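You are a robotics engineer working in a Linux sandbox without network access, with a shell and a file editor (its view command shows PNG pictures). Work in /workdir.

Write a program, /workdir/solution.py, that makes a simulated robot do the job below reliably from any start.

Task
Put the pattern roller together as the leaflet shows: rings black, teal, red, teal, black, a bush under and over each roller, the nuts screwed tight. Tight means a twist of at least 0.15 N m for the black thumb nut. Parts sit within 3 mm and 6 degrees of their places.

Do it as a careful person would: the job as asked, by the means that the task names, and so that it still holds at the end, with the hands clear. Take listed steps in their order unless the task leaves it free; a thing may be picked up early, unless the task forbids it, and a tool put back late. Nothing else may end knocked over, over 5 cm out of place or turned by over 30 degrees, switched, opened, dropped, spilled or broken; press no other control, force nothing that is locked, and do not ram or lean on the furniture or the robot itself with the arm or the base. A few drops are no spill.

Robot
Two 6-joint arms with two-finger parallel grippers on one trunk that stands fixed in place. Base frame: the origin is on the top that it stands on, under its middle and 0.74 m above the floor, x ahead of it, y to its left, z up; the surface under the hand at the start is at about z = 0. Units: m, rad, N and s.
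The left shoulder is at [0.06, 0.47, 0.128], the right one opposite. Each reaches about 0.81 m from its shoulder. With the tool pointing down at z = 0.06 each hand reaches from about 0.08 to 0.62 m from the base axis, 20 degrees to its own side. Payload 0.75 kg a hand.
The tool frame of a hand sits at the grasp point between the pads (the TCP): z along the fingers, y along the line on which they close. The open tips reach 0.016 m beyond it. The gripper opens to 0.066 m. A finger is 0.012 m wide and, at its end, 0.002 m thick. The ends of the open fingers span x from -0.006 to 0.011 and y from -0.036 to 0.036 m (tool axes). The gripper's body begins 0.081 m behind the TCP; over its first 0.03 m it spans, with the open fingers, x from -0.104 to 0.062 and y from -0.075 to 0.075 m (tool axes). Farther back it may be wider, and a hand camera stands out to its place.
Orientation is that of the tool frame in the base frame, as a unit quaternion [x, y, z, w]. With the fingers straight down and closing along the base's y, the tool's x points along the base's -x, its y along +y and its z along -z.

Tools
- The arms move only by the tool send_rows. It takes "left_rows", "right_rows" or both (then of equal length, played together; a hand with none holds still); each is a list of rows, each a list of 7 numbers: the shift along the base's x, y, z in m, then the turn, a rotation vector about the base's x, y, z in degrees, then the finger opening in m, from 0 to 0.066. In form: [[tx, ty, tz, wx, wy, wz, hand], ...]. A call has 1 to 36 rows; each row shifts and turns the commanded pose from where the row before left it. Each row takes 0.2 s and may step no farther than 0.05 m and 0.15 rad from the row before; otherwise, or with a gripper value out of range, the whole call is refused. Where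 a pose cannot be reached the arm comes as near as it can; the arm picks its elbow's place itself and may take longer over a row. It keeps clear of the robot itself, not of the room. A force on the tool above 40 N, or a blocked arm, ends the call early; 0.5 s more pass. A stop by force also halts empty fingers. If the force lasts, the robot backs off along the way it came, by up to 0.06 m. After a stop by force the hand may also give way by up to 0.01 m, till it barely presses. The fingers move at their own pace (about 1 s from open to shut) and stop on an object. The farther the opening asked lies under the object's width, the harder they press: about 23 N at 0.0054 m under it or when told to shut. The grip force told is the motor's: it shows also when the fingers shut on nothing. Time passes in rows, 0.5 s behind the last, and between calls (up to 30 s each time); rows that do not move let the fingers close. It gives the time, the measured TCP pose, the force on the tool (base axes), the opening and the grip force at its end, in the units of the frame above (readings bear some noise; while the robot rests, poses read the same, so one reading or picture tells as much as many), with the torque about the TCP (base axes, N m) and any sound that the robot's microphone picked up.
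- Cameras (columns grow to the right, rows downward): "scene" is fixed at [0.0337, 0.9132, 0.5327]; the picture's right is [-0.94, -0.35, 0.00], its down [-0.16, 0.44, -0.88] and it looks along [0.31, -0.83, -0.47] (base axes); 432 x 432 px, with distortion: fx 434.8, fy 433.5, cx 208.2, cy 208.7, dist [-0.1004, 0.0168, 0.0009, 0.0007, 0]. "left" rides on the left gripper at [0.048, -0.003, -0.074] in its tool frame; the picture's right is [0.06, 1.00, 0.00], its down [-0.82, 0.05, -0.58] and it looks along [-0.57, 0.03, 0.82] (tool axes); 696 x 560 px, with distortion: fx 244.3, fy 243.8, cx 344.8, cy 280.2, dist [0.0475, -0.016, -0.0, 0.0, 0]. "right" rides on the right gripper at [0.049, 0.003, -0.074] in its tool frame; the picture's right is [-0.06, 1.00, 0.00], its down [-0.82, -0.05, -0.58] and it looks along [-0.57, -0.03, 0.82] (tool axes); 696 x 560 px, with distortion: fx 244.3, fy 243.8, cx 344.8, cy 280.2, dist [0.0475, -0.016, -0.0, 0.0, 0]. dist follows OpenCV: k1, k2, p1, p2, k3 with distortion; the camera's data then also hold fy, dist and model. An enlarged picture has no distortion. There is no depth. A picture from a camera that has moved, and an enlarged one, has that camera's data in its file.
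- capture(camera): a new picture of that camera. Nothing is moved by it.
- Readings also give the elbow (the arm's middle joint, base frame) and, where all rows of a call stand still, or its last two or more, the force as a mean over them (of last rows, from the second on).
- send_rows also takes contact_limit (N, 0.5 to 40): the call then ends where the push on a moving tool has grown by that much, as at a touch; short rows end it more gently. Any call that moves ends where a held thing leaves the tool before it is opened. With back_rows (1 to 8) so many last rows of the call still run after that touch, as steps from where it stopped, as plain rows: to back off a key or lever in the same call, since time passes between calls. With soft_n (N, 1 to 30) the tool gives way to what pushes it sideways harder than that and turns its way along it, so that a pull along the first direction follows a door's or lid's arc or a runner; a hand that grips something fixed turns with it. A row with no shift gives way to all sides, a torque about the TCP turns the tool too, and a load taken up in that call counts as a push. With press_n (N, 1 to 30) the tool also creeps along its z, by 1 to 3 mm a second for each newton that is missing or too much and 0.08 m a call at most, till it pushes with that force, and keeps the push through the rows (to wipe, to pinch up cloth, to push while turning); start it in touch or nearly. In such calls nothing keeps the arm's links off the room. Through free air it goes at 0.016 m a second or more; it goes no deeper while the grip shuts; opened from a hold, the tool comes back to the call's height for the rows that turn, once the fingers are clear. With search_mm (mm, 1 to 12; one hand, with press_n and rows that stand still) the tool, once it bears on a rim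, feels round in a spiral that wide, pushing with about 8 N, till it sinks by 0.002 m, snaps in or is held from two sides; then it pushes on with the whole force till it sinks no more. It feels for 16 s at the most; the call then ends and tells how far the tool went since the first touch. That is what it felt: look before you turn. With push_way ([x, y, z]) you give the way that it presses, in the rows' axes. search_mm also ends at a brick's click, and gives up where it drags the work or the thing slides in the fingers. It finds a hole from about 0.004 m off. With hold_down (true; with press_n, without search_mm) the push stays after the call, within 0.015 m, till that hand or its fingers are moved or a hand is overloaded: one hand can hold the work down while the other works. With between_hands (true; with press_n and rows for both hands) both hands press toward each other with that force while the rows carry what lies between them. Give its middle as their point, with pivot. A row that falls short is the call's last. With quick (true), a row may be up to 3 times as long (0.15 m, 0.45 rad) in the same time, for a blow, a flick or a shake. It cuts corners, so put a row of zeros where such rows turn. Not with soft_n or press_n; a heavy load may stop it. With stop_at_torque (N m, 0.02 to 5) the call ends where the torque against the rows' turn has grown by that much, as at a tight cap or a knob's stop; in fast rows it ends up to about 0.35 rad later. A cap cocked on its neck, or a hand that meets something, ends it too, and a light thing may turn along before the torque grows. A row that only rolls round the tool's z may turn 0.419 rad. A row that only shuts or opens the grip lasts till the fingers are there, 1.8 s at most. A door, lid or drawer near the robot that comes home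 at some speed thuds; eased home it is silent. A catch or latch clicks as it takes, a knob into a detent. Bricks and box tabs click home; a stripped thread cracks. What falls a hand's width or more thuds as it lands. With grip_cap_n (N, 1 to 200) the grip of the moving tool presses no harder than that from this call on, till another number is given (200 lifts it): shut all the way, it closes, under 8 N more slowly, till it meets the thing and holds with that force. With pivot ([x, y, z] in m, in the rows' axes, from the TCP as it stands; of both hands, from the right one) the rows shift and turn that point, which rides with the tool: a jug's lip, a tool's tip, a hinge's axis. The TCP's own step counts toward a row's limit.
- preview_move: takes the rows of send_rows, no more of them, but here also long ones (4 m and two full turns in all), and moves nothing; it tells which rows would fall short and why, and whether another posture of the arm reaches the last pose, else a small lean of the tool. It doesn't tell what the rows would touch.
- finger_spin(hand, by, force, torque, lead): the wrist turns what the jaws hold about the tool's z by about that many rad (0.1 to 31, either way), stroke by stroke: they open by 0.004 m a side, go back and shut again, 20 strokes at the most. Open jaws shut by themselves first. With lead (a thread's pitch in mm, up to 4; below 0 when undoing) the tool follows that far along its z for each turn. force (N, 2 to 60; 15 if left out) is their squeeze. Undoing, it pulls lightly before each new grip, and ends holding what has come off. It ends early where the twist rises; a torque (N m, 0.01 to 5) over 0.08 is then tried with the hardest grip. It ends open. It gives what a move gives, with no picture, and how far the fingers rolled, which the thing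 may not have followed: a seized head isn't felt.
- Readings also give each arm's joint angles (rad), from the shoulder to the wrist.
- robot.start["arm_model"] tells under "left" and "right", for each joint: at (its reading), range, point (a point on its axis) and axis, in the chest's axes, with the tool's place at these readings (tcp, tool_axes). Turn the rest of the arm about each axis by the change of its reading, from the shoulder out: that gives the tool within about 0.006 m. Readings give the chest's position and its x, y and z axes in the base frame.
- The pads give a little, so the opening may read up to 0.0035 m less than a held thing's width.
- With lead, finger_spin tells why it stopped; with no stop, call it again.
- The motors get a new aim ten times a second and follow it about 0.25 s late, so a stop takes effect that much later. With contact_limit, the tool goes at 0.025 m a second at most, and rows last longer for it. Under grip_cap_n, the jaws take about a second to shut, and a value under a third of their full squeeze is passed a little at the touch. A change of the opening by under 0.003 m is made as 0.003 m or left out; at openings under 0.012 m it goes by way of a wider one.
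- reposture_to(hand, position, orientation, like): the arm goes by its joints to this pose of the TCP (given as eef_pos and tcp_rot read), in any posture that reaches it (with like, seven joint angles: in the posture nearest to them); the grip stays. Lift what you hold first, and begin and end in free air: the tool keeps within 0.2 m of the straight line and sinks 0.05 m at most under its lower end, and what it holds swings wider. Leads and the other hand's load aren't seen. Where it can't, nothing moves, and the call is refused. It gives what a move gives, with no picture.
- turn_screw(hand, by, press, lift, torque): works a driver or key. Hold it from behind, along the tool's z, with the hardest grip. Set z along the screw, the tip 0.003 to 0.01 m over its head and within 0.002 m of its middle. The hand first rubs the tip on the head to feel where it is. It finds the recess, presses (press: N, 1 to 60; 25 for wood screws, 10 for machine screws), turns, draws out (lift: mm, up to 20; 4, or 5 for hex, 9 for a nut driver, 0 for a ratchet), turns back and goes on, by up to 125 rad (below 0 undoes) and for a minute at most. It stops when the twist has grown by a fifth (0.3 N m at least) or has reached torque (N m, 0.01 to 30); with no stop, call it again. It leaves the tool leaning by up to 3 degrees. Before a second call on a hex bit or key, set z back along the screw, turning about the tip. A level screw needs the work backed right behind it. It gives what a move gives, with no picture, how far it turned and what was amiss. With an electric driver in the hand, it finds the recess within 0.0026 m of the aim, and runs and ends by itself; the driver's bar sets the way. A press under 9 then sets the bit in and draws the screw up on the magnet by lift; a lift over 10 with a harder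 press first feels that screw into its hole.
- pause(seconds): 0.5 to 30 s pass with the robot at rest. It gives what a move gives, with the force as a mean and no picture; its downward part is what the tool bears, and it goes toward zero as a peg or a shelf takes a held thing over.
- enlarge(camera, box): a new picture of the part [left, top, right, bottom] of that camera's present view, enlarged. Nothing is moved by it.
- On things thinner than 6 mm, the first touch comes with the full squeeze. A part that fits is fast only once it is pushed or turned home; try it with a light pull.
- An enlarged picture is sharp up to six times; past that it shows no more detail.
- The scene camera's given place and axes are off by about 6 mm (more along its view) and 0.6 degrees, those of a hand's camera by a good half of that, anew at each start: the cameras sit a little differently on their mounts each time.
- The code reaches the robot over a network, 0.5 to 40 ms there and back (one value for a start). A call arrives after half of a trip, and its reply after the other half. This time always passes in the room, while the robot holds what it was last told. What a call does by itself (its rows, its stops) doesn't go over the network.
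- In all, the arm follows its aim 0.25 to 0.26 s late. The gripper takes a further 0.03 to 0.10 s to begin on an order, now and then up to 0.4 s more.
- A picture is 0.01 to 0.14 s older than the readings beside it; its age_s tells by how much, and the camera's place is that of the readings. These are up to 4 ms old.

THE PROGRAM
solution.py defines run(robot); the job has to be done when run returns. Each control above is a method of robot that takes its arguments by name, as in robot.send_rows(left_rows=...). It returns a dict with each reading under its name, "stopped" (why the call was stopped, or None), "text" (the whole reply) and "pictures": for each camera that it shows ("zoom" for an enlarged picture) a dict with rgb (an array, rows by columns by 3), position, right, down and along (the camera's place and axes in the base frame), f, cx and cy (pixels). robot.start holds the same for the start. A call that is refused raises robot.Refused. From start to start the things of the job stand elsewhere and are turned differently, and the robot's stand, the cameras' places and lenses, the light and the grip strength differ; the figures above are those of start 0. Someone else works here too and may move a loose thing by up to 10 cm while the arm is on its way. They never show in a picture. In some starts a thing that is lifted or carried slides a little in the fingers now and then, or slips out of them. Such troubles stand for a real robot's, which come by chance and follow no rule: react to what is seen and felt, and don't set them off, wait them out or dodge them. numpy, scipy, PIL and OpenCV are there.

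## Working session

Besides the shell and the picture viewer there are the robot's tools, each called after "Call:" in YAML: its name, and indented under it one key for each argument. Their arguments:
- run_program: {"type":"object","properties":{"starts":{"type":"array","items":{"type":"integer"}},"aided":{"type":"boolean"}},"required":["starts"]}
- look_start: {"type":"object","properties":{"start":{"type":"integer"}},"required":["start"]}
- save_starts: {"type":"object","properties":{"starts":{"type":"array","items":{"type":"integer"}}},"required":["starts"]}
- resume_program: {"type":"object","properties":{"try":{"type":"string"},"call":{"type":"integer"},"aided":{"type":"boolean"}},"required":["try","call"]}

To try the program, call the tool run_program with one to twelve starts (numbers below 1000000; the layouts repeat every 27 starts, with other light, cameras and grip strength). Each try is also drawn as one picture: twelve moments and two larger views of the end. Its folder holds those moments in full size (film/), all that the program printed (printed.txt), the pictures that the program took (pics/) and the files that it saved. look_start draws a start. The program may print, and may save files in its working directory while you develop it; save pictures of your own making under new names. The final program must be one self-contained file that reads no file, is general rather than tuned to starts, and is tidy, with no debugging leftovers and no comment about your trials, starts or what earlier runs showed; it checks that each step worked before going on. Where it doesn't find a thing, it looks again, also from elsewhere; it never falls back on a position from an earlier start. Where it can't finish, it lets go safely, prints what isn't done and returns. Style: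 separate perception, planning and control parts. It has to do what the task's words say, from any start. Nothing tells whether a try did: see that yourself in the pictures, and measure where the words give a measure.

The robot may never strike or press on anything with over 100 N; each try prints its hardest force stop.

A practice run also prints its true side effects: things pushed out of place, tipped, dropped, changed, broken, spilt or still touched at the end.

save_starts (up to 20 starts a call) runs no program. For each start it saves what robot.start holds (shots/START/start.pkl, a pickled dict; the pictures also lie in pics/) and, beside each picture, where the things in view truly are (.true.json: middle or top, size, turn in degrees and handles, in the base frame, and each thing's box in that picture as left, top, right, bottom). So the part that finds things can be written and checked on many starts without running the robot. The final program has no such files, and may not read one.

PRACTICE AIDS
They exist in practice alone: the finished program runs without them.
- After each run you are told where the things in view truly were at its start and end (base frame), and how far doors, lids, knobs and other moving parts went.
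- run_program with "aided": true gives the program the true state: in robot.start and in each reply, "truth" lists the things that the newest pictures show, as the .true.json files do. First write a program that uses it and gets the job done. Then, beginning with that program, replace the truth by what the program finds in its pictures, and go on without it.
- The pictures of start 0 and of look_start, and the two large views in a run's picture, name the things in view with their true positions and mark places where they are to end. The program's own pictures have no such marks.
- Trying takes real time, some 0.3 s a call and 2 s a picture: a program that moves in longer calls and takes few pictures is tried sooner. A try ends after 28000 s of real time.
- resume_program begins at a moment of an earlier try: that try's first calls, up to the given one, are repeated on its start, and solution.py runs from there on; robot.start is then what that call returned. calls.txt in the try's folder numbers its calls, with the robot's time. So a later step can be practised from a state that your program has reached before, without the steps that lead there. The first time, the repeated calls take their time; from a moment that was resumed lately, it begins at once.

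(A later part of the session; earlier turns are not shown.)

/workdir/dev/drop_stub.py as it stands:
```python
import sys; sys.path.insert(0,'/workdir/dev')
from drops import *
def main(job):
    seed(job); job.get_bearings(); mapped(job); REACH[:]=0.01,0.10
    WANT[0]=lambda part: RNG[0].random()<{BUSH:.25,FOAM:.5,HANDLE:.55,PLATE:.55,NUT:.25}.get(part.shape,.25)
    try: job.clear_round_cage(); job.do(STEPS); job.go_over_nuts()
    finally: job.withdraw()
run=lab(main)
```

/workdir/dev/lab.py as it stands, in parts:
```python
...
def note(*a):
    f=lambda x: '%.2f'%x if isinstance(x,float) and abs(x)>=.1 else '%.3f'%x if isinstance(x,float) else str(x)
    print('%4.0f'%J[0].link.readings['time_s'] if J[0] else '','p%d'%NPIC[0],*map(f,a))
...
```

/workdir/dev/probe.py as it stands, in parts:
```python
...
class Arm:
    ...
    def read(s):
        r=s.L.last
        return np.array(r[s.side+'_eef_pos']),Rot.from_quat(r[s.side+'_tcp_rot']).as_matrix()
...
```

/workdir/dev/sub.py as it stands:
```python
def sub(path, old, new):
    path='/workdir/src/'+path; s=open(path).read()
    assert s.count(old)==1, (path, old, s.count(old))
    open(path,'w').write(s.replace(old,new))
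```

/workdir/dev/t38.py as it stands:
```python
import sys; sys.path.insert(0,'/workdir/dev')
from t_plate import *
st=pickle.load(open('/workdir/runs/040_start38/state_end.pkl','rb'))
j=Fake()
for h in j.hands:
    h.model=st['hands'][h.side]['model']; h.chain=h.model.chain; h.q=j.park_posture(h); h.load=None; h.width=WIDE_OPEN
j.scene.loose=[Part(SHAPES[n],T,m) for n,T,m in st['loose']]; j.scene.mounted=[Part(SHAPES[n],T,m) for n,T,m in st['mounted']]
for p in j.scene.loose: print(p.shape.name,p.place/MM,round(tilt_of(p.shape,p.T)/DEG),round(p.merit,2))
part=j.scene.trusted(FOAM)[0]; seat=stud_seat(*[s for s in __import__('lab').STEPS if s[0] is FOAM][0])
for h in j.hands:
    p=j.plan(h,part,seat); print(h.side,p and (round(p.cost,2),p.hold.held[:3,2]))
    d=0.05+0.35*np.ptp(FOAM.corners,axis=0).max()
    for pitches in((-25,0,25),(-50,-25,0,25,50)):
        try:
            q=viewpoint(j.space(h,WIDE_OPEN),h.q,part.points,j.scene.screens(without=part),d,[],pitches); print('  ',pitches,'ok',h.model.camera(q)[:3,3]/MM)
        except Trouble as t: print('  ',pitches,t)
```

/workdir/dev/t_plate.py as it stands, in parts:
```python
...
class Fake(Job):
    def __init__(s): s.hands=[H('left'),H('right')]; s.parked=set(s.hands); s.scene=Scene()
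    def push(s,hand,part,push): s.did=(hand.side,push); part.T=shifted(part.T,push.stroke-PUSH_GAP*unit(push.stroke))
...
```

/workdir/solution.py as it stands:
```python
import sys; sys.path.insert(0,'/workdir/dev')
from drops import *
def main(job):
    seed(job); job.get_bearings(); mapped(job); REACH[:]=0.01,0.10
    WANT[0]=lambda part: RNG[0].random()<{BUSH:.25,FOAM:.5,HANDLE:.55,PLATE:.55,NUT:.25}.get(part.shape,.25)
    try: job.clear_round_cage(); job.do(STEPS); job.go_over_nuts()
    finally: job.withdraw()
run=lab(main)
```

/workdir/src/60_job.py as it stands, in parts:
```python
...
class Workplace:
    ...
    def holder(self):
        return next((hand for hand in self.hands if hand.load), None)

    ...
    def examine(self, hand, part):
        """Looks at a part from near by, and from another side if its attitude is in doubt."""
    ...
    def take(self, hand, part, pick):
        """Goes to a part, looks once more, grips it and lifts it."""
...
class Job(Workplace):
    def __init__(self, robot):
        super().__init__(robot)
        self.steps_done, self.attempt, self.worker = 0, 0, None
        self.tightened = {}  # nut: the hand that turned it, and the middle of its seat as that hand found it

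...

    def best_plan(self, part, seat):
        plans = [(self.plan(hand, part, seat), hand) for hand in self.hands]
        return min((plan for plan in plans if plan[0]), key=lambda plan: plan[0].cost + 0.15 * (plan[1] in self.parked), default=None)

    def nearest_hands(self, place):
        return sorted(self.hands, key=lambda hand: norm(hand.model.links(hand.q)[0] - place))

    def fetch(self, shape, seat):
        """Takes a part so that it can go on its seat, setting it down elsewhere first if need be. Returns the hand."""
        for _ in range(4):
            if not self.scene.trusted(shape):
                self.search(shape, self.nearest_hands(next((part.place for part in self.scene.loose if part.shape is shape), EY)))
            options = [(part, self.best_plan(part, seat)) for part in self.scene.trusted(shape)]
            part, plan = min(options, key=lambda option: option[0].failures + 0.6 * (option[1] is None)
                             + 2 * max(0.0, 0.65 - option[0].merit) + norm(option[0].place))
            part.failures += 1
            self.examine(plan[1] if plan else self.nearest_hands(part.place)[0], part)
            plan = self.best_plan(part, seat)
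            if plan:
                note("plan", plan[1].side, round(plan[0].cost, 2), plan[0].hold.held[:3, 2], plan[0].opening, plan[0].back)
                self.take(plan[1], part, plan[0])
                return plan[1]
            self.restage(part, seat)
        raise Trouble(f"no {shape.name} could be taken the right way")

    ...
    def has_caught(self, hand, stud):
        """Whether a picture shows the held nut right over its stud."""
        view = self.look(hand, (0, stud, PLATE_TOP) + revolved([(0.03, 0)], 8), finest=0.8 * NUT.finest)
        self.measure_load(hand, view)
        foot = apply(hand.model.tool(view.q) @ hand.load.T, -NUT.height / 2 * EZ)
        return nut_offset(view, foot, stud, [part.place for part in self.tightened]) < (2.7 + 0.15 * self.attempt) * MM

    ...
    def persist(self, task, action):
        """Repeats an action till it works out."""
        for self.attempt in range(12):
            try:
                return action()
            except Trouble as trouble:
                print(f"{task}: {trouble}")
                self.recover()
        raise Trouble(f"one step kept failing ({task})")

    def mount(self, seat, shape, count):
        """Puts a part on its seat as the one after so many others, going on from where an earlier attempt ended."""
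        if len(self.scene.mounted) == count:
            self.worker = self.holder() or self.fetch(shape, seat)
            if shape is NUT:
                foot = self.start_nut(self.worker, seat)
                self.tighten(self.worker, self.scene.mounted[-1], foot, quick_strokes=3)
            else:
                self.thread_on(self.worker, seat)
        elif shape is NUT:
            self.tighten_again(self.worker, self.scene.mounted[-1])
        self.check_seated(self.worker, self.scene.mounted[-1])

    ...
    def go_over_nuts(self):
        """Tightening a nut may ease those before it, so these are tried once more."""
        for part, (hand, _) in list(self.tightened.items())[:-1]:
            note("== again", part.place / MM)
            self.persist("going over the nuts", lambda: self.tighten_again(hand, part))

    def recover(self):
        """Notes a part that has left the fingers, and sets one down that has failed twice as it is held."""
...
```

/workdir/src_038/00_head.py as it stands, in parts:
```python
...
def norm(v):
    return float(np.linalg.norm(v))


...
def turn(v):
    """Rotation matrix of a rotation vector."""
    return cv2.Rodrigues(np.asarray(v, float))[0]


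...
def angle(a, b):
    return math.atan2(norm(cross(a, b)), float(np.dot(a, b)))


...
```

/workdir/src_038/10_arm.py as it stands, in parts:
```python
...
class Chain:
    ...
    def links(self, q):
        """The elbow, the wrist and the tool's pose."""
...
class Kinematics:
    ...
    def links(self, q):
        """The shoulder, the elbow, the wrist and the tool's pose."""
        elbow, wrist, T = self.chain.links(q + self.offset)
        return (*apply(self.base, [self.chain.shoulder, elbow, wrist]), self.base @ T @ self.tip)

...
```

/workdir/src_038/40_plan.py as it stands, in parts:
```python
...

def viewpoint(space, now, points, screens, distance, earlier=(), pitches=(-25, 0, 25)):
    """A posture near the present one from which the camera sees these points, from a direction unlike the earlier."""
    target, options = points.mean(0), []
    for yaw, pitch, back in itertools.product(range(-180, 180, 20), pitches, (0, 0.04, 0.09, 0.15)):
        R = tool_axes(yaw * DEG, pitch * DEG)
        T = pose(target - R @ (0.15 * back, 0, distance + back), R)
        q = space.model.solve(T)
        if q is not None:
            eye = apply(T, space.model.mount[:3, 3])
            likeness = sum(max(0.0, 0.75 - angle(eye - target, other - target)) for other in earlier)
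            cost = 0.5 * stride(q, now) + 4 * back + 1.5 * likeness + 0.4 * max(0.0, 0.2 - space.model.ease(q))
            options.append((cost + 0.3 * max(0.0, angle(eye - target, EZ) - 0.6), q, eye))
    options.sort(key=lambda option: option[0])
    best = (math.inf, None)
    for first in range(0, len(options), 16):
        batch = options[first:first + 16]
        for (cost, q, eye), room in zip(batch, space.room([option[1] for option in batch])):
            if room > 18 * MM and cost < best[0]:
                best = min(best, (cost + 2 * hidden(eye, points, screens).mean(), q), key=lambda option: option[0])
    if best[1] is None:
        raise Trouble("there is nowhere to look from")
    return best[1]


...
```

```bash
cd /workdir; cat dev/sub.py; python - <<'EOF'
import sys; sys.path.insert(0,'/workdir/dev')
from sub import sub
sub('40_plan.py','def viewpoint(space, now, points, screens, distance, earlier=(), pitches=(-25, 0, 25)):','def viewpoint(space, now, points, screens, distance, earlier=()):')
sub('40_plan.py','itertools.product(range(-180, 180, 20), pitches, (0, 0.04, 0.09, 0.15))','itertools.product(range(-180, 180, 20), range(-50, 51, 25), (0, 0.04, 0.09, 0.15))')
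sub('40_plan.py','options.append((cost + 0.3 * max(0.0, angle(eye - target, EZ) - 0.6), q, eye))','options.append((cost + 0.3 * max(0.0, angle(eye - target, EZ) - 0.6) + 1.5 * (abs(pitch) > 25), q, eye))')
sub('60_job.py','''        self.steps_done, self.attempt, self.worker = 0, 0, None
''','''        self.steps_done, self.worker = 0, None
        self.failed = []  # the hand at work in each failed attempt at the present step
''')
sub('60_job.py','''    def best_plan(self, part, seat):
        plans = [(self.plan(hand, part, seat), hand) for hand in self.hands]
        return min((plan for plan in plans if plan[0]), key=lambda plan: plan[0].cost + 0.15 * (plan[1] in self.parked), default=None)

    def nearest_hands(self, place):
        return sorted(self.hands, key=lambda hand: norm(hand.model.links(hand.q)[0] - place))
''','''    def handicap(self, hand):
        """Grows for a hand that keeps failing at a step, so that the other gets its turn."""
        return 0.4 * max(0, self.failed.count(hand) - 1)

    def best_plan(self, part, seat):
        plans = [(self.plan(hand, part, seat), hand) for hand in self.hands]
        return min((plan for plan in plans if plan[0]), default=None,
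                   key=lambda plan: plan[0].cost + 0.15 * (plan[1] in self.parked) + self.handicap(plan[1]))

    def nearest_hands(self, place):
        return sorted(self.hands, key=lambda hand: norm(hand.model.links(hand.q)[0] - place) + self.handicap(hand))
''')
sub('60_job.py','''setting it down elsewhere first if need be. Returns the hand."""''','''setting it down elsewhere first if need be."""''')
sub('60_job.py','''            self.examine(plan[1] if plan else self.nearest_hands(part.place)[0], part)
            plan = self.best_plan(part, seat)
            if plan:
                note("plan", plan[1].side, round(plan[0].cost, 2), plan[0].hold.held[:3, 2], plan[0].opening, plan[0].back)
                self.take(plan[1], part, plan[0])
                return plan[1]
''','''            self.worker = plan[1] if plan else self.nearest_hands(part.place)[0]
            self.examine(self.worker, part)
            plan = self.best_plan(part, seat)
            if plan:
                pick, self.worker = plan
                note("plan", self.worker.side, round(pick.cost, 2), pick.hold.held[:3, 2], pick.opening, pick.back)
                self.take(self.worker, part, pick)
                return
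''')
sub('60_job.py','''            self.worker = self.holder() or self.fetch(shape, seat)
''','''            if not self.holder():
                self.fetch(shape, seat)
            self.worker = self.holder()
''')
sub('60_job.py','''        for self.attempt in range(12):
            try:
                return action()
            except Trouble as trouble:
                print(f"{task}: {trouble}")
                self.recover()
''','''        self.failed = []
        while len(self.failed) < 12:
            try:
                return action()
            except Trouble as trouble:
                print(f"{task}: {trouble}")
                self.failed.append(self.worker)
                self.recover()
''')
sub('60_job.py','0.15 * self.attempt','0.15 * len(self.failed)')
sub('60_job.py','''        for part, (hand, _) in list(self.tightened.items())[:-1]:
''','''        for part, (hand, _) in list(self.tightened.items())[:-1]:
''')
EOF
grep -n "attempt\b" src/60_job.py dev/*.py | head; sed -i 's/s.scene=Scene()$/s.scene=Scene(); s.failed=[]/' dev/t_plate.py; sed -i 's/for pitches in((-25,0,25),(-50,-25,0,25,50)):/for pitches in(0,):/; s/,d,\[\],pitches)/,d,[])/' dev/t38.py; python dev/t38.py | tail -4; cat dev/drops.py
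```

```text
def sub(path, old, new):
    path='/workdir/src/'+path; s=open(path).read()
    assert s.count(old)==1, (path, old, s.count(old))
    open(path,'w').write(s.replace(old,new))
src/60_job.py:283:        self.failed = []  # the hand at work in each failed attempt at the present step
src/60_job.py:396:        for attempt in range(7):
src/60_job.py:397:            if attempt:
src/60_job.py:398:                hand.rub(shifted(T, (rise + short - 4.5 * MM) * EZ), (2.2 + 0.3 * attempt) * MM, np.array([0, 90]) * DEG + 0.6 * attempt)
src/60_job.py:406:                return shifted(T, off * (0.7, 0.7, 0)) if attempt else T
src/60_job.py:588:        """Puts a part on its seat as the one after so many others, going on from where an earlier attempt ended."""
dev/nut_stub.py:10:            for job.attempt in range(3):
left (np.float64(0.47), array([-0.6,  0. , -0.8]))
   0 ok [143.3 -76.  183.7]
right (np.float64(0.28), array([-0.5,  0. , -0.9]))
   0 ok [ 125.2 -181.2  228.8]
"dev only: lets a carried part go at a random row, to practise the recovery"
import sys; sys.path.insert(0,'/workdir/dev')
from lab import *
ARMED=[None]; WANT=[lambda part: False]; RNG=[None]; REACH=[0.02,0.14]
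_take=Workplace.take
def take(s,hand,part,pick):
    _take(s,hand,part,pick)
    ARMED[0]=[hand,RNG[0].uniform(*REACH),0.0] if WANT[0](part) else None
Workplace.take=take
_call=Link.call
def call(s,name,**a):
    if name=='send_rows' and ARMED[0] and ARMED[0][0].load:
        hand,far,gone=ARMED[0]; key=hand.side+'_rows'
        if key in a:
            rows=[list(r) for r in a[key]]; d=gone+np.cumsum([norm(r[:3]) for r in rows]); k=np.flatnonzero(d>far)
            if len(k):
                k=k[0]; ARMED[0]=None; rows=rows[:k+2]
                for r in rows[k:]: r[6]=min(.066,hand.held_width+.012)
                rows[-1][:6]=[.5*x for x in rows[-1][:6]]
                _call(s,name,**{key:rows+[[0]*6+[rows[-1][6]]]}); reply=dict(_call(s,name,**{key:[[0]*7]}))
                note('DROP',hand.load.shape.name,far,hand.tool[:3,3]/MM,hand.width/MM)
                reply['stopped']=s.readings['stopped']='test drop'; return reply
            ARMED[0][2]=d[-1]
    return _call(s,name,**a)
Link.call=call
def seed(job): RNG[0]=np.random.default_rng(int(job.link.robot.start['pictures']['left']['rgb'].astype(np.int64).sum()))
```

```bash
cd /workdir; cat src/35_parts.py; cat src/30_sight.py
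```

```text
# ======================================================================================
# Perception: where the parts are
# ======================================================================================

# The board's hue, and those of the parts beside it
WOOD_HUE = (0.12, -0.19)
HUES = {DARK: (-0.07, 0.14), WHITE: (-0.06, 0.1), TEAL: (-0.84, 0.07), RED: (0.72, 0), YELLOW: (0.09, -0.49), BLUE: (-0.41, 0.56)}
PAD, MIDDLE = np.array([3, 0, 11]) * MM, np.zeros(3)


class Part:
    """A part as last seen. Its merit tells how well the pictures bore it out; tried lists the tool poses of failed grips."""

    def __init__(self, shape, T, merit=1.0):
        self.shape, self.T, self.merit, self.failures, self.tried = shape, T, merit, 0, []
        self.felt_on = False

    @property
    def place(self):
        return self.T[:3, 3]

    @property
    def solids(self):
        return [Placed(solid, self.T) for solid in self.shape.hull]

    @property
    def points(self):
        return apply(self.T, self.shape.corners[::5])


def tilt_of(shape, T):
    """How far a part is from standing the right way up."""
    tilt = angle(T[:3, 2], EZ)
    return min(tilt, math.pi - tilt) if shape.reversible else tilt


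def ground(X):
    """The height of the board or the table under these points."""
    return np.where((np.abs(X[..., :2] - BOARD.centre[:2]) < BOARD.half[:2]).all(-1), BOARD_TOP, 0.0)


def resting(shape, place, R):
    """The pose of a part that rests at this place in this attitude."""
    corners = shape.corners @ R.T
    return pose((*place[:2], (ground(corners + place) - corners[:, 2]).max()), R)


def leaning(bearing, tilt):
    return about_z(bearing) @ about_y(tilt * DEG)


def attitudes(shape, place, count):
    """The ways in which a part may rest at a place, with so many bearings for those that have one."""
    bearings = np.linspace(0, 2 * math.pi, count, endpoint=False)
    if shape is HANDLE:
        tilts = (17, 35, 52) if HANDLE_PEG.distance(place * (1, 1, 0.5)) < 0.1 else (17,)
        poses = [turn(tilt * DEG * EX) for tilt in tilts] + [about_y(math.pi / 2)]
        return ([about_z(k * 20 * DEG) @ R for k in range(18) for R in poses]
                + [about_z(k * math.pi / 2) for k in range(4) if HANDLE_PEG.distance(place * (1, 1, 0.5)) < 0.02])
    if shape is PLATE:
        return [about_z(k * 15 * DEG) for k in range(12)]
    found = [np.eye(3)]
    beyond = np.abs(place[:2] - BOARD.centre[:2]) - BOARD.half[:2]
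    if abs(beyond.max()) < shape.width / 2:
        outward = np.sign(place[:2] - BOARD.centre[:2]) * (beyond == beyond.max())
        found.append(leaning(math.atan2(outward[1], outward[0]), 25 if shape.width > 0.04 else 50))
    found += [leaning(bearing / 2, 90) for bearing in bearings[::2]] if shape.reversible else [
        leaning(bearing, tilt) for bearing in bearings for tilt in (90, 142)]
    return found


def blobs(view, cue, size, fewest=40):
    """Pixels at the middle of patches that have about this width and height and stand out in a colour."""
    level = view.log @ np.float32(cue)
    least, most = 0.45 * min(size[0] * size[1], size[0] ** 2), 1.5 * size[0] * math.hypot(*size)
    found = []
    for threshold in np.arange(*np.percentile(level[view.free > 0], (2, 99.99)), 0.07):
        _, _, stats, middles = cv2.connectedComponentsWithStats((level > threshold).astype(np.uint8) & view.free, connectivity=4)
        middles, stats = middles[1:][stats[1:, 4] > fewest], stats[1:][stats[1:, 4] > fewest]
        if len(stats):
            X = view.on_level(middles, BOARD_TOP + min(size[1] / 2, 0.04))
            depth = (X - view.eye) @ view.T[:3, 2]
            scale = depth / view.focal[0] * np.sqrt(depth / np.linalg.norm(X - view.eye, axis=1))
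            area, length = stats[:, 4] * scale ** 2, stats[:, 2:4].max(1) * scale
            fits = (least < area) & (area < most) & (length < 1.7 * math.hypot(*size)) & (WORK_AREA.distance(X) < 0)
            for uv, pixels in zip(middles[fits], stats[fits, 4]):
                same = next((group for group in found if norm(group[-1] - uv) < 0.25 * math.sqrt(pixels)), None)
                found.append([uv]) if same is None else same.append(uv)
    return [np.median(group, axis=0) for group in found if len(group) > 1]


def candidates(view, shape):
    """Pixels that may show a part's middle. A nut on the table stands out by its tint; of a bush on a burnt-out board, only the bore shows."""
    found = blobs(view, shape.cue, (shape.width, 0.146 if shape is PLATE else shape.height))
    if shape is NUT:
        found += [uv for uv in blobs(view, SLATE, (NUT.width, NUT.height)) if all(norm(uv - other) > 3 for other in found)]
    board = board_colour(view)
    if shape.pale and board is not None and board.max() > BURNT:
        bores = blobs(view, DARK, (2 * shape.bore, 1.5 * shape.bore), 10)
        found += [view.project(view.on_level(uv, BOARD_TOP + shape.height) - shape.height / 2 * EZ) for uv in bores]
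    return found


def board_colour(view):
    spots = [(x, y, 1) for x in np.linspace(-0.9, 0.9, 11) for y in np.linspace(-0.95, 0.95, 27)]
    uv = view.project(BOARD.centre + BOARD.half * spots)
    uv = uv[view.shows(uv)]
    return np.median(view.sample(uv[None])[0], axis=0) if len(uv) > 4 else None


def hue(colour):
    """Log red and log blue over log green."""
    return colour[[0, 2]] - colour[1]


def has_hue(view, uv, shape):
    """Whether the patch round a pixel could have a part's hue."""
    board = board_colour(view)
    if board is None:
        return True
    reference, doubt = (WOOD_HUE, 0.22) if board.max() > BURNT else (hue(board), 0.12)
    radius = 0.33 * shape.width / view.pixel_size(view.on_level(uv, BOARD_TOP))
    seen = hue(np.median(view.sample(uv + revolved([(radius, 0)], 12)[None, :, :2])[0], axis=0)) - reference
    return norm(seen - HUES[shape.cue]) < min(norm(seen - other) for other in HUES.values()) + doubt


def reaches_within(view, place, doubt):
    """Search widths in pixels for a part that may be this far off."""
    blur = doubt / view.pixel_size(place)
    return [r for r in (40, 24, 13, 7) if r < 1.4 * blur] + [4, 3]


def fit_rims(views, shape, T, prior, reaches, screens=(), pivot=None):
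    """Like fit_shape. Close up, one rim may be taken for another, so the part is also tried nearer and farther."""
    first = fit_shape(views, shape, T, prior, reaches, screens, pivot=pivot)
    if views[0].pixel_size(T[:3, 3]) > 0.5 * MM or first.score < 0.2:
        return first
    hub = first.T[:3, 3] if pivot is None else apply(first.T @ inverse(T), pivot)
    sight = np.r_[hub - views[0].eye, 0, 0, 0]
    easiest = np.linalg.solve(first.information + prior, sight)
    easiest *= (sight @ sight) / (sight @ easiest)
    starts = [T] + [nudged(first.T, share * easiest, hub) for share in (-0.045, -0.022, 0.022, 0.045)]
    fits = [first] + [fit_shape(views, shape, start, prior, [5, 3], screens, T, pivot) for start in starts]
    return max(fits, key=lambda fit: fit.score - 8 * norm(fit.T[:3, 3] - T[:3, 3]))


def as_seen(shape, T):
    """How a part looks in this pose: where the light falls on it, a black one is no darker than the table."""
    return ON_TABLE.get(shape, shape) if T[2, 3] < BOARD_TOP + 6 * MM else shape


def fit_part(views, shape, T, doubt, screens, rise=None, tip=0.15):
    """Refines the pose of a part that may be off by doubt sideways, by rise in height and by tip in attitude."""
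    prior = spread((doubt, doubt, rise or doubt), (tip, tip, 0.15))
    return fit_rims(views, as_seen(shape, T), T, prior, reaches_within(views[0], T[:3, 3], doubt), screens)


def fit_nearby(view, shape, T, screens):
    """The pose of a resting part that is expected at T. Other edges may draw the fit, so a poor one is begun from all round as well."""
    fits = [fit_part([view], shape, T, 2.5 * MM, screens, 1 * MM, tip=0.02)]
    if fits[0].score < 0.7:
        fits += [fit_part([view], shape, shifted(T, way), 2 * MM, screens, 1 * MM, tip=0.02) for way in revolved([(3 * MM, 0)], 6)]
    return max(fits, key=lambda fit: worth(fit) - 20 * norm(fit.T[:3, 3] - T[:3, 3]))


def worth(fit):
    return fit.score * min(1.0, fit.count / 16)


def merit_of(fit):
    """Like worth, but low where the support is all on one side, as it is at a straight edge."""
    return (0.65 * fit.score + 0.45 * fit.weakest) * min(1.0, fit.count / 16)


def is_at_rest(shape, T, slack=5 * MM):
    """Whether a part in this pose would be borne by the table or the board, and clear of the leaflet."""
    corners = apply(T, shape.corners)
    room = min(floor.distance(corners).min() for floor in FLOORS)
    borne = corners[:, 2].min() < slack + 2 * MM or BOARD.distance(corners.mean(0) * (1, 1, 0)) < 3 * MM
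    return borne and -slack < room < (18 * MM if shape is PLATE else slack + 2 * MM) and LEAFLET.distance(corners).min() > -2 * slack


def above_ground(shape, T, eye):
    """A pose moved up its sight line as far as the part seemed sunk into the board or the table."""
    sunk = max(0.0, -min(floor.distance(apply(T, shape.corners)).min() for floor in FLOORS))
    return shifted(T, sunk * (eye - T[:3, 3]) / (eye - T[:3, 3])[2])


def placings(view, shape, uv, count, point):
    """The poses in which a resting part would have this point of it at a pixel."""
    for R in attitudes(shape, view.on_level(uv, BOARD_TOP + shape.height / 2), count):
        for level in (BOARD_TOP, 0.0, PLATE_STORE[2] - PLATE.height / 2)[:2 + (shape is PLATE)]:
            T = pose(view.on_level(uv, level - ((shape.corners - point) @ R.T)[:, 2].min()) - R @ point, R)
            if is_at_rest(shape, T, 8 * MM) and (level <= BOARD_TOP or norm(T[:3, 3] - PLATE_STORE) < 0.04):
                yield T


def fit_any_attitude(view, shape, uv, screens, count, doubt, point=MIDDLE):
    """The best fits of a resting part of which a point shows at a pixel."""
    prior = spread((doubt, doubt, 2 * MM), 0.15)
    rough = [(T, fit_shape([view], as_seen(shape, T), T, prior, reaches_within(view, T[:3, 3], doubt)[:2], screens))
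             for T in placings(view, shape, uv, count, point)]
    rough.sort(key=lambda pair: -worth(pair[1]))
    fits = [fit_shape([view], as_seen(shape, T), fit.T, prior, [5, 3], screens, T) for T, fit in rough[:8]]
    return sorted((fit for fit in fits if is_at_rest(shape, fit.T)), key=lambda fit: -worth(fit))


def likeliest_poses(views, shape, guesses, screens):
    """Fits of a resting part to the last view, from these guesses and from any attitude, scored by all the views."""
    *earlier, view = views
    fits = [fit_part([view], shape, T, 2 * MM if earlier else 4 * MM, screens) for T in guesses]
    if shape not in (HANDLE, PLATE):
        fits += fit_any_attitude(view, shape, view.project(fits[0].T[:3, 3]), screens, 12, 6 * MM)[:4]
    scored = []
    for fit in fits:
        if is_at_rest(shape, fit.T):
            scores = [fit.score] + [fit_part([other], shape, fit.T, 2 * MM, screens, tip=0.04).score for other in earlier]
            scored.append(fit._replace(score=float(np.mean(scores))))
    return sorted(scored, key=lambda fit: -worth(fit))


def fit_held(view, shape, held):
    """Refines the pose of a held part in the tool frame."""
    local = copy.copy(view)
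    local.T, local.trust_cues = view.hand.model.mount, shape is not BUSH
    if shape in RINGS:
        shape = Squeezed(shape, held[1, :3], np.clip((1 - view.opening / shape.width) / 2, 0, 0.05))
    prior = spread((2 * MM, 0.7 * MM, 2 * MM), (0.06, 0.12, 0.06))
    return fit_rims([local], shape, held, prior, reaches_within(local, held[:3, 3], 4 * MM), pivot=PAD)


def nut_offset(view, foot, stud, nuts):
    """How far the foot of a held nut is from its stud, by the side plate and the nuts that are on it already. Height is seen less well."""
    bare = [y for y in (END_ROD, MIDDLE_ROD, POST) if y != stud and all(abs(place[1] - y) > 0.01 for place in nuts)]
    tip = np.array([0, stud, TIP])
    fits = [fit_shape([view], CageTop(nuts, bare), pose(foot - tip - 0.7 * MM * EZ), spread(3 * MM, 0.01), reaches, view.screens, pivot=foot)
            for reaches in ([13, 7, 4, 3], [5, 4, 3])]
    score, offset = max(((fit.score, norm((foot - apply(fit.T, tip)) * (1, 1, 0.4))) for fit in fits), key=lambda pair: pair[0] - 15 * pair[1])
    note("offset", round(score, 2), offset / MM, [(round(fit.score, 2), (foot - apply(fit.T, tip)) / MM) for fit in fits])
    return offset if score > 0.3 else math.inf


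class Scene:
    """The map of the parts: the loose ones, and those that are on the cage."""

    TRUSTED, BEYOND_DOUBT = 0.44, 0.5

    def __init__(self):
        self.loose, self.mounted = [], []

    def solids(self, without=None):
        return FIXTURES + POSTS + [solid for part in self.loose + self.mounted if part is not without for solid in part.solids]

    def screens(self, view=None, without=None, bench=True):
        """What may hide a thing from a camera."""
        parts = [part for part in self.loose + self.mounted if part is not without and part.merit > 0]
        fixed = [LEAFLET, *((JIG, *POSTS) if bench else ())]
        return [*fixed, *(solid for part in parts for solid in part.solids), *(view.screens if view else ())]

    def trusted(self, shape):
        return sorted((part for part in self.loose if part.shape is shape and part.merit >= self.TRUSTED), key=lambda part: -part.merit)

    def lacking(self, shape, held=()):
        return KIT[shape] - len(self.trusted(shape)) - sum(part.shape is shape for part in [*self.mounted, *held])

    def review(self, view):
        """Stops trusting the parts that a view should show well and doesn't. Black ones on the table are too faint for that."""
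        for part in [part for part in self.loose if as_seen(part.shape, part.T) is part.shape]:
            if part.merit > 0 and norm(part.place - view.eye) < 0.3 and view.shows(view.project(part.points), 10).mean() > 0.9:
                screens = self.screens(view, part)
                if hidden(view.eye, part.points, screens).mean() < 0.1:
                    if fit_part([view], part.shape, part.T, 5 * MM, screens).score < 0.3:
                        part.merit = 0.0

    def discover(self, shape, views, others=(), held=()):
        """Adds the parts of a shape that are lacking, or may have been moved, where they show in these views and the others."""
        found = []
        for view in views:
            screens = self.screens(view)
            leads = [(uv, MIDDLE) for uv in candidates(view, shape) if has_hue(view, uv, shape)]
            if shape is HANDLE and len(views) == 1 and self.lacking(shape, held) > 0:
                leads += [(uv, HANDLE.GRIP_MIDDLE) for uv in blobs(view, YELLOW, HANDLE.GRIP_SIZE)]
            for uv, point in leads:
                place = view.on_level(uv, BOARD_TOP + min(shape.height / 2, 0.02))
                known = any(part.merit > 0.7 and norm(view.project(part.place) - uv) * view.pixel_size(place) < shape.width / 2 for part in found)
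                if not known and norm(place - view.eye) < 0.5 and not hidden(view.eye, place[None], screens)[0]:
                    fits = fit_any_attitude(view, shape, uv, screens, 4, 9 * MM if shape in (FOAM, HANDLE, PLATE) else 4 * MM, point)
                    readings = [self.confirm(Part(shape, fit.T), view, [*views, *others]) for fit in fits[:4] if merit_of(fit) > 0.36]
                    found += sorted(readings, key=lambda part: part.merit)[-1:]
        for part in sorted(found, key=lambda part: -part.merit):
            moved = part.merit >= self.BEYOND_DOUBT and any(norm(part.place - other.place) < 0.125 for other in self.trusted(shape))
            if (moved or (part.merit >= self.TRUSTED and self.lacking(shape, held) > 0)) and not any(
                    solid.distance(part.place) < 0.2 * shape.width for solid in self.screens(views[0]) + FIXTURES * (shape in (NUT, BUSH))):
                self.loose.append(part)

    def confirm(self, part, source, views):
        """Fits a part to the view that it was found in and the nearest others that should show it, and sets its merit."""
        views = [view for view in views if view is not source and norm(part.place - view.eye) < 0.5
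                 and view.shows(view.project(part.points)).mean() > 0.8 and hidden(view.eye, part.points, self.screens(view)).mean() < 0.3]
        views = [source] + sorted(views, key=lambda view: view.pixel_size(part.place))[:3]
        fit = fit_part(views, part.shape, part.T, 5 * MM, self.screens(), 3 * MM, 0.1)
        part.T, part.merit = fit.T, merit_of(fit) * is_at_rest(part.shape, fit.T, 8 * MM) * (1.0 if len(views) > 1 else 0.8)
        return part

    def tidy(self, held=()):
        """Forgets the lost parts of the kinds that are all found again."""
        self.loose = [part for part in self.loose if part.merit > 0 or self.lacking(part.shape, held) > 0]


# ======================================================================================
# Perception: where the cameras are
# ======================================================================================

def patches(view, mask, level, least):
    """The connected patches of a mask with so many pixels at least, each as their places on a level."""
    count, labels, stats, _ = cv2.connectedComponentsWithStats(mask.astype(np.uint8) & view.free)
    for label in range(1, count):
        x, y, width, height, area = stats[label]
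        if area >= least:
            uv = np.argwhere(labels[y:y + height, x:x + width] == label)[:, ::-1] + (x, y)
            yield view.on_level(uv[::1 + len(uv) // 600], level)


def extent(X):
    """Middle, long direction, length and width of points on a level."""
    (x, y), (a, b), turned = cv2.minAreaRect((X[:, :2] / MM).astype(np.float32))
    bearing = turned * DEG + (0 if a > b else math.pi / 2)
    return np.array([x * MM, y * MM, X[0, 2]]), bearing, max(a, b) * MM, min(a, b) * MM


def plate_guesses(view, level):
    """Poses of the blue patches that could be side plates."""
    for threshold in (0.33, 0.16):
        blue = cv2.morphologyEx((view.log @ np.float32(BLUE) > threshold).astype(np.uint8), cv2.MORPH_CLOSE, np.ones((7, 7)))
        for X in patches(view, blue, level, 100):
            middle, bearing, length, width = extent(X)
            if 0.09 < length < 0.2 and 0.025 < width < 0.07:
                yield pose(middle, about_z(wrap(2 * (bearing - math.pi / 2)) / 2))


def reaches_for(view, covariance, place):
    """Search widths in pixels, from what this doubt about a pose calls for down to a few."""
    blur = math.sqrt(np.trace(covariance[:3, :3])) / view.pixel_size(place)
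    blur += math.sqrt(np.trace(covariance[3:, 3:])) * view.focal[0]
    return [r for r in (40, 24, 13, 7) if r < 2.2 * blur] + [4, 3]


def fit_bench(view, T, covariance, screens=()):
    prior, reaches = np.linalg.inv(covariance), reaches_for(view, covariance, T[:3, 3])
    coarse = fit_shape([view], Bench(cage=False), T, prior, [r for r in reaches if r > 7], screens, pivot=view.eye)
    return fit_shape([view], Bench(), coarse.T, prior, [r for r in reaches if r <= 7], screens, T, view.eye)


def find_bench(view):
    """The bench's pose in a view whose own pose is only roughly known, or None."""
    fits = [fit_bench(view, shifted(guess, -CAGE_FLOOR * EZ) @ pose(R=about_z(flip)), np.linalg.inv(spread(0.015, 0.05)))
            for guess in plate_guesses(view, CAGE_FLOOR) for flip in (0, math.pi)]
    best = max(fits, key=lambda fit: fit.score * min(fit.count, 150), default=None)
    return best if best and best.score > 0.5 and best.count > 80 else None


def register(view, screens=()):
    """Corrects a hand view's pose by the bench that it shows, and teaches that to the arm's model."""
    model = view.hand.model
    view.T = model.camera(view.q)
    fit = fit_bench(view, pose(), 2 * model.doubt(view.q), screens)
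    if (fit.score < 0.5 or fit.count < 30) and len(model.samples) < 4:
        fit = find_bench(view) or fit
    if fit.score < 0.5 or fit.count < 30:
        return False
    view.T = inverse(fit.T) @ view.T
    model.learn(view.q, view.T, 2 * fit.information)
    return True


def fit_cage(view, screens):
    """The cage's pose as a close view has it. A stud shows several rims, so the fit is begun from all round as well."""
    prior = np.linalg.inv(2 * view.hand.model.doubt(view.q))
    reaches = [r for r in (24, 13, 7) if r * view.pixel_size(TIP * EZ) < 4 * MM] + [4, 3]
    fits = [fit_shape([view], Cage(), pose(), prior, reaches, screens, pivot=view.eye)]
    fits += [fit_shape([view], Cage(), pose(start), prior, [4, 3, 3], screens, pose(), view.eye)
             for start in [(0, 0, 0), *revolved([(1.5 * MM, 0)], 8), *revolved([(2.8 * MM, 0)], 8)]]
    return max(fits, key=lambda fit: fit.score - 25 * norm(apply(fit.T, TIP * EZ) - TIP * EZ))


def find_mount(views, told_mount):
    """The camera's pose in the tool frame, from where the fingers show in its pictures."""
    mounts = []
    for view in views:
        local = copy.copy(view)
        local.T, local.free = told_mount, np.ones_like(view.free)
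        fit = fit_shape([local], Fingers(view.opening), pose(), spread(6 * MM, 0.004), [30, 15, 6, 3], pivot=local.eye)
        if fit.score > 0.6:
            mounts.append(gap(told_mount, inverse(fit.T) @ told_mount))
    return nudged(told_mount, np.median(mounts, axis=0)) if mounts else told_mount
```

```bash
cd /workdir; cp dev/drop_stub.py solution.py; python dev/build.py final.py; python -c "import ast;ast.parse(open('final.py').read())"
```

```text
lines 2546 longest 146
```

Call:
run_program:
  starts: [38,42,46,50,57,62]

```text
start 38: the program ran to its end; ended at 1602 s after 1051 calls; force stops 0; side effects: none; picture: runs/041_start38/film.png
truly, at the start (base frame, m): white bush middle [0.488, 0.035, 0.019], turned 66.0 degrees; white bush middle [0.528, 0.324, 0.005], turned -116.0 degrees; white bush middle [0.407, 0.351, 0.019], turned 116.0 degrees; white bush middle [0.348, 0.385, 0.019], turned 12.0 degrees; foam feed roller middle [0.453, -0.12, 0.062], turned -41.0 degrees; black stripe ring middle [0.238, 0.404, 0.021], turned -176.0 degrees; teal dot ring middle [0.25, 0.316, 0.023], turned -41.0 degrees; red leaf ring middle [0.263, 0.095, 0.032], turned -10.0 degrees; teal dot ring middle [0.169, 0.09, 0.017], turned -7.0 degrees; black stripe ring middle [0.359, 0.219, 0.021], turned 96.0 degrees; roller handle middle [0.238, -0.262, 0.043], turned 16.0 degrees; blue side plate middle [0.455, 0.04, 0.029], turned -90.0 degrees; black thumb nut middle [0.496, -0.215, 0.024], turned 96.0 degrees; black thumb nut middle [0.245, -0.333, 0.024], turned 22.0 degrees; black thumb nut middle [0.232, -0.072, 0.024], turned -174.0 degrees; cork block middle [0.35, -0.49, 0.014], turned 0.0 degrees
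truly, at the end (base frame, m): foam feed roller middle [0.33, 0.041, 0.098], turned -92.0 degrees; black stripe ring middle [0.331, 0.094, 0.056], turned 43.0 degrees; teal dot ring middle [0.33, 0.094, 0.124], turned -63.0 degrees; red leaf ring middle [0.331, 0.094, 0.098], turned 76.0 degrees; teal dot ring middle [0.33, 0.094, 0.071], turned 82.0 degrees; black stripe ring middle [0.33, 0.094, 0.139], turned 95.0 degrees; roller handle middle [0.33, -0.073, 0.098], turned -90.0 degrees; blue side plate middle [0.33, 0.041, 0.159], turned -90.0 degrees; black thumb nut middle [0.33, 0.094, 0.171], turned 101.0 degrees; black thumb nut middle [0.33, -0.013, 0.172], turned -16.0 degrees; black thumb nut middle [0.33, 0.04, 0.171], turned -83.0 degrees; cork block middle [0.35, -0.49, 0.014], turned 0.0 degrees; putty tub middle [0.345, -0.575, 0.019], turned -90.0 degrees; chalk box middle [0.35, -0.658, 0.011], turned 0.0 degrees; green t-shirt middle [0.106, -0.715, 0.042], its own corners (two of the hem, then the upper outer ends) [[-0.017, -0.717, 0.004], [0.121, -0.695, 0.001], [0.014, -0.841, 0.002], [0.033, -0.653, 0.001]], the middle of its top edge [0.235, -0.745, 0.004], 13% lying open; red scrap tray middle [0.155, 0.735, 0.018], turned -90.0 degrees

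start 42: the program ran to its end; ended at 1744 s after 1133 calls; force stops 0; side effects: none; picture: runs/041_start42/film.png
truly, at the start (base frame, m): white bush middle [0.393, 0.096, 0.019], turned 101.0 degrees; white bush middle [0.278, 0.448, 0.011], turned -164.0 degrees; white bush middle [0.522, 0.428, 0.012], turned 52.0 degrees; white bush middle [0.393, 0.403, 0.019], turned -107.0 degrees; foam feed roller middle [0.416, -0.112, 0.062], turned 164.0 degrees; black stripe ring middle [0.43, 0.264, 0.021], turned -151.0 degrees; teal dot ring middle [0.178, 0.12, 0.02], turned -65.0 degrees; red leaf ring middle [0.266, 0.086, 0.032], turned -177.0 degrees; teal dot ring middle [0.244, 0.317, 0.023], turned -56.0 degrees; black stripe ring middle [0.372, 0.17, 0.021], turned -163.0 degrees; roller handle middle [0.265, -0.277, 0.07], turned -90.0 degrees; blue side plate middle [0.455, 0.04, 0.029], turned -90.0 degrees; black thumb nut middle [0.432, -0.255, 0.024], turned -79.0 degrees; black thumb nut middle [0.313, -0.252, 0.024], turned -120.0 degrees; black thumb nut middle [0.191, -0.163, 0.024], turned -69.0 degrees; roller cage middle [0.33, 0.04, 0.094], turned -90.0 degrees
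truly, at the end (base frame, m): foam feed roller middle [0.33, 0.041, 0.098], turned -87.0 degrees; black stripe ring middle [0.33, 0.094, 0.139], turned -164.0 degrees; teal dot ring middle [0.33, 0.093, 0.124], turned -64.0 degrees; red leaf ring middle [0.33, 0.093, 0.098], turned 137.0 degrees; teal dot ring middle [0.33, 0.094, 0.071], turned -134.0 degrees; black stripe ring middle [0.331, 0.094, 0.056], turned -165.0 degrees; roller handle middle [0.329, -0.074, 0.098], turned -90.0 degrees; blue side plate middle [0.33, 0.04, 0.159], turned -90.0 degrees; black thumb nut middle [0.33, -0.013, 0.172], turned 32.0 degrees; black thumb nut middle [0.33, 0.093, 0.171], turned 82.0 degrees; black thumb nut middle [0.33, 0.04, 0.171], turned -43.0 degrees; cork block middle [0.35, -0.49, 0.014], turned 0.0 degrees; putty tub middle [0.345, -0.575, 0.019], turned -90.0 degrees; chalk box middle [0.35, -0.658, 0.011], turned 0.0 degrees; green t-shirt middle [0.106, -0.715, 0.042], its own corners (two of the hem, then the upper outer ends) [[-0.017, -0.717, 0.004], [0.121, -0.695, 0.001], [0.014, -0.841, 0.002], [0.033, -0.653, 0.001]], the middle of its top edge [0.235, -0.744, 0.004], 13% lying open; red scrap tray middle [0.155, 0.735, 0.018], turned -90.0 degrees

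start 46: the program ran to its end; ended at 1583 s after 807 calls; force stops 0; side effects: none; picture: runs/041_start46/film.png
truly, at the start (base frame, m): white bush middle [0.492, 0.189, 0.019], turned 167.0 degrees; white bush middle [0.483, 0.345, 0.019], turned -89.0 degrees; white bush middle [0.364, 0.388, 0.019], turned 12.0 degrees; white bush middle [0.485, 0.386, 0.019], turned -81.0 degrees; foam feed roller middle [0.363, -0.114, 0.062], turned -129.0 degrees; black stripe ring middle [0.205, 0.426, 0.021], turned -79.0 degrees; teal dot ring middle [0.215, 0.198, 0.023], turned 20.0 degrees; red leaf ring middle [0.166, 0.314, 0.026], turned 143.0 degrees; teal dot ring middle [0.265, 0.295, 0.023], turned -90.0 degrees; black stripe ring middle [0.347, 0.195, 0.021], turned -144.0 degrees; roller handle middle [0.177, -0.174, 0.043], turned -81.0 degrees; blue side plate middle [0.455, 0.04, 0.029], turned -90.0 degrees; black thumb nut middle [0.499, -0.316, 0.024], turned -110.0 degrees; black thumb nut middle [0.197, -0.273, 0.024], turned -36.0 degrees; black thumb nut middle [0.427, -0.433, 0.01], turned -82.0 degrees; roller cage middle [0.33, 0.04, 0.094], turned -90.0 degrees
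truly, at the end (base frame, m): white bush middle [0.33, 0.041, 0.151], turned -117.0 degrees; white bush middle [0.33, 0.092, 0.15], turned -126.0 degrees; foam feed roller middle [0.331, 0.04, 0.098], turned 171.0 degrees; black stripe ring middle [0.33, 0.093, 0.139], turned -73.0 degrees; teal dot ring middle [0.329, 0.093, 0.071], turned 112.0 degrees; red leaf ring middle [0.33, 0.093, 0.098], turned -94.0 degrees; teal dot ring middle [0.331, 0.093, 0.124], turned -94.0 degrees; black stripe ring middle [0.331, 0.093, 0.056], turned 167.0 degrees; roller handle middle [0.145, -0.153, 0.014], turned -66.0 degrees; blue side plate middle [0.455, 0.04, 0.029], turned -90.0 degrees; black thumb nut middle [0.499, -0.316, 0.024], turned -110.0 degrees; black thumb nut middle [0.197, -0.273, 0.024], turned -36.0 degrees; black thumb nut middle [0.427, -0.433, 0.01], turned -82.0 degrees; cork block middle [0.35, -0.49, 0.014], turned 0.0 degrees; putty tub middle [0.345, -0.575, 0.019], turned -90.0 degrees; chalk box middle [0.35, -0.658, 0.011], turned 0.0 degrees

start 50: the program ran to its end; ended at 1919 s after 1178 calls; force stops 0; side effects: none; picture: runs/041_start50/film.png
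truly, at the start (base frame, m): white bush middle [0.399, 0.051, 0.019], turned 84.0 degrees; white bush middle [0.329, 0.378, 0.019], turned 88.0 degrees; white bush middle [0.396, 0.401, 0.019], turned 48.0 degrees; foam feed roller middle [0.336, -0.165, 0.062], turned 179.0 degrees; black stripe ring middle [0.396, 0.3, 0.021], turned 86.0 degrees; teal dot ring middle [0.265, 0.21, 0.023], turned -90.0 degrees; red leaf ring middle [0.187, 0.233, 0.032], turned 41.0 degrees; teal dot ring middle [0.252, 0.074, 0.023], turned -90.0 degrees; black stripe ring middle [0.381, 0.196, 0.021], turned 49.0 degrees; roller handle middle [0.265, -0.277, 0.07], turned -90.0 degrees; blue side plate middle [0.455, 0.04, 0.029], turned -90.0 degrees; black thumb nut middle [0.431, -0.378, 0.024], turned 151.0 degrees; black thumb nut middle [0.337, -0.449, 0.012], turned 80.0 degrees; black thumb nut middle [0.368, -0.241, 0.024], turned 89.0 degrees; roller cage middle [0.33, 0.04, 0.094], turned -90.0 degrees; roller board middle [0.35, 0.02, 0.027], turned -90.0 degrees
truly, at the end (base frame, m): white bush middle [0.331, 0.093, 0.15], turned -165.0 degrees; foam feed roller middle [0.331, 0.04, 0.098], turned -66.0 degrees; black stripe ring middle [0.331, 0.093, 0.139], turned 68.0 degrees; teal dot ring middle [0.33, 0.093, 0.071], turned 163.0 degrees; red leaf ring middle [0.331, 0.093, 0.098], turned 86.0 degrees; teal dot ring middle [0.331, 0.093, 0.124], turned -89.0 degrees; black stripe ring middle [0.331, 0.093, 0.056], turned -15.0 degrees; roller handle middle [0.331, -0.074, 0.098], turned -90.0 degrees; blue side plate middle [0.33, 0.04, 0.159], turned -90.0 degrees; black thumb nut middle [0.33, 0.04, 0.171], turned -47.0 degrees; black thumb nut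 middle [0.315, 0.086, 0.173], turned 141.0 degrees; black thumb nut middle [0.319, 0.06, 0.171], turned -14.0 degrees; cork block middle [0.35, -0.49, 0.014], turned 0.0 degrees; putty tub middle [0.345, -0.575, 0.019], turned -90.0 degrees; chalk box middle [0.35, -0.658, 0.011], turned 0.0 degrees; green t-shirt middle [0.106, -0.715, 0.042], its own corners (two of the hem, then the upper outer ends) [[-0.017, -0.717, 0.004], [0.121, -0.695, 0.001], [0.014, -0.841, 0.002], [0.033, -0.653, 0.001]], the middle of its top edge [0.235, -0.745, 0.004], 13% lying open

start 57: the program ran to its end; ended at 1442 s after 941 calls; force stops 0; side effects: none; picture: runs/041_start57/film.png
truly, at the start (base frame, m): white bush middle [0.414, 0.088, 0.019], turned 17.0 degrees; white bush middle [0.424, 0.284, 0.019], turned -135.0 degrees; white bush middle [0.527, 0.353, 0.005], turned -19.0 degrees; foam feed roller middle [0.393, -0.066, 0.062], turned 1.0 degrees; black stripe ring middle [0.209, 0.418, 0.021], turned 78.0 degrees; teal dot ring middle [0.206, 0.159, 0.023], turned 123.0 degrees; red leaf ring middle [0.167, 0.258, 0.027], turned -10.0 degrees; teal dot ring middle [0.273, 0.266, 0.023], turned 21.0 degrees; black stripe ring middle [0.344, 0.17, 0.021], turned -132.0 degrees; roller handle middle [0.265, -0.277, 0.07], turned -90.0 degrees; blue side plate middle [0.455, 0.04, 0.029], turned -90.0 degrees; black thumb nut middle [0.475, -0.319, 0.024], turned -79.0 degrees; black thumb nut middle [0.196, -0.255, 0.024], turned -68.0 degrees; black thumb nut middle [0.129, -0.147, 0.012], turned -140.0 degrees; roller cage middle [0.33, 0.04, 0.094], turned -90.0 degrees; roller board middle [0.35, 0.02, 0.027], turned -90.0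 degrees
truly, at the end (base frame, m): foam feed roller middle [0.33, 0.04, 0.098], turned 91.0 degrees; black stripe ring middle [0.33, 0.093, 0.056], turned -84.0 degrees; teal dot ring middle [0.33, 0.093, 0.071], turned -178.0 degrees; red leaf ring middle [0.33, 0.093, 0.098], turned 95.0 degrees; teal dot ring middle [0.33, 0.093, 0.124], turned 45.0 degrees; black stripe ring middle [0.33, 0.093, 0.139], turned -101.0 degrees; roller handle middle [0.329, -0.074, 0.098], turned -90.0 degrees; blue side plate middle [0.33, 0.039, 0.159], turned -91.0 degrees; black thumb nut middle [0.33, 0.093, 0.172], turned -118.0 degrees; black thumb nut middle [0.33, -0.013, 0.172], turned -163.0 degrees; black thumb nut middle [0.33, 0.04, 0.172], turned 39.0 degrees; cork block middle [0.35, -0.49, 0.014], turned 0.0 degrees; putty tub middle [0.345, -0.575, 0.019], turned -90.0 degrees; chalk box middle [0.35, -0.658, 0.011], turned 0.0 degrees; green t-shirt middle [0.106, -0.715, 0.042], its own corners (two of the hem, then the upper outer ends) [[-0.017, -0.717, 0.004], [0.121, -0.695, 0.001], [0.014, -0.841, 0.002], [0.033, -0.653, 0.001]], the middle of its top edge [0.235, -0.745, 0.004], 13% lying open; red scrap tray middle [0.155, 0.735, 0.018], turned -90.0 degrees

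start 62: the program ran to its end; ended at 1783 s after 1123 calls; force stops 0; side effects: none; picture: runs/041_start62/film.png
truly, at the start (base frame, m): white bush middle [0.423, -0.014, 0.019], turned -175.0 degrees; white bush middle [0.47, 0.396, 0.019], turned 147.0 degrees; white bush middle [0.415, 0.272, 0.019], turned -5.0 degrees; white bush middle [0.373, 0.41, 0.019], turned -42.0 degrees; foam feed roller middle [0.488, -0.209, 0.062], turned 117.0 degrees; black stripe ring middle [0.215, 0.366, 0.021], turned 135.0 degrees; teal dot ring middle [0.2, 0.218, 0.023], turned -173.0 degrees; red leaf ring middle [0.247, 0.046, 0.032], turned 62.0 degrees; teal dot ring middle [0.312, 0.249, 0.023], turned 89.0 degrees; black stripe ring middle [0.406, 0.158, 0.021], turned 53.0 degrees; roller handle middle [0.181, -0.093, 0.036], turned 86.0 degrees; blue side plate middle [0.469, 0.026, 0.029], turned -90.0 degrees; black thumb nut middle [0.521, -0.327, 0.024], turned 170.0 degrees; black thumb nut middle [0.366, -0.334, 0.024], turned 126.0 degrees; black thumb nut middle [0.3, -0.403, 0.024], turned 174.0 degrees; roller cage middle [0.344, 0.026, 0.094], turned -90.0 degrees
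truly, at the end (base frame, m): foam feed roller middle [0.344, 0.025, 0.098], turned 115.0 degrees; black stripe ring middle [0.345, 0.078, 0.14], turned -138.0 degrees; teal dot ring middle [0.345, 0.079, 0.072], turned -74.0 degrees; red leaf ring middle [0.345, 0.078, 0.098], turned 61.0 degrees; teal dot ring middle [0.345, 0.078, 0.125], turned 59.0 degrees; black stripe ring middle [0.345, 0.078, 0.057], turned 67.0 degrees; roller handle middle [0.343, -0.088, 0.098], turned -91.0 degrees; blue side plate middle [0.344, 0.025, 0.159], turned -90.0 degrees; black thumb nut middle [0.344, 0.026, 0.172], turned -106.0 degrees; black thumb nut middle [0.345, 0.079, 0.172], turned 115.0 degrees; black thumb nut middle [0.344, -0.027, 0.172], turned -170.0 degrees; cork block middle [0.35, -0.49, 0.014], turned 0.0 degrees; putty tub middle [0.345, -0.575, 0.019], turned -90.0 degrees; chalk box middle [0.35, -0.658, 0.011], turned 0.0 degrees; green t-shirt middle [0.106, -0.715, 0.042], its own corners (two of the hem, then the upper outer ends) [[-0.017, -0.717, 0.004], [0.121, -0.695, 0.001], [0.014, -0.841, 0.002], [0.033, -0.653, 0.001]], the middle of its top edge [0.235, -0.745, 0.004], 13% lying open; spindle middle [0.32, 0.793, 0.078], turned -90.0 degrees
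```

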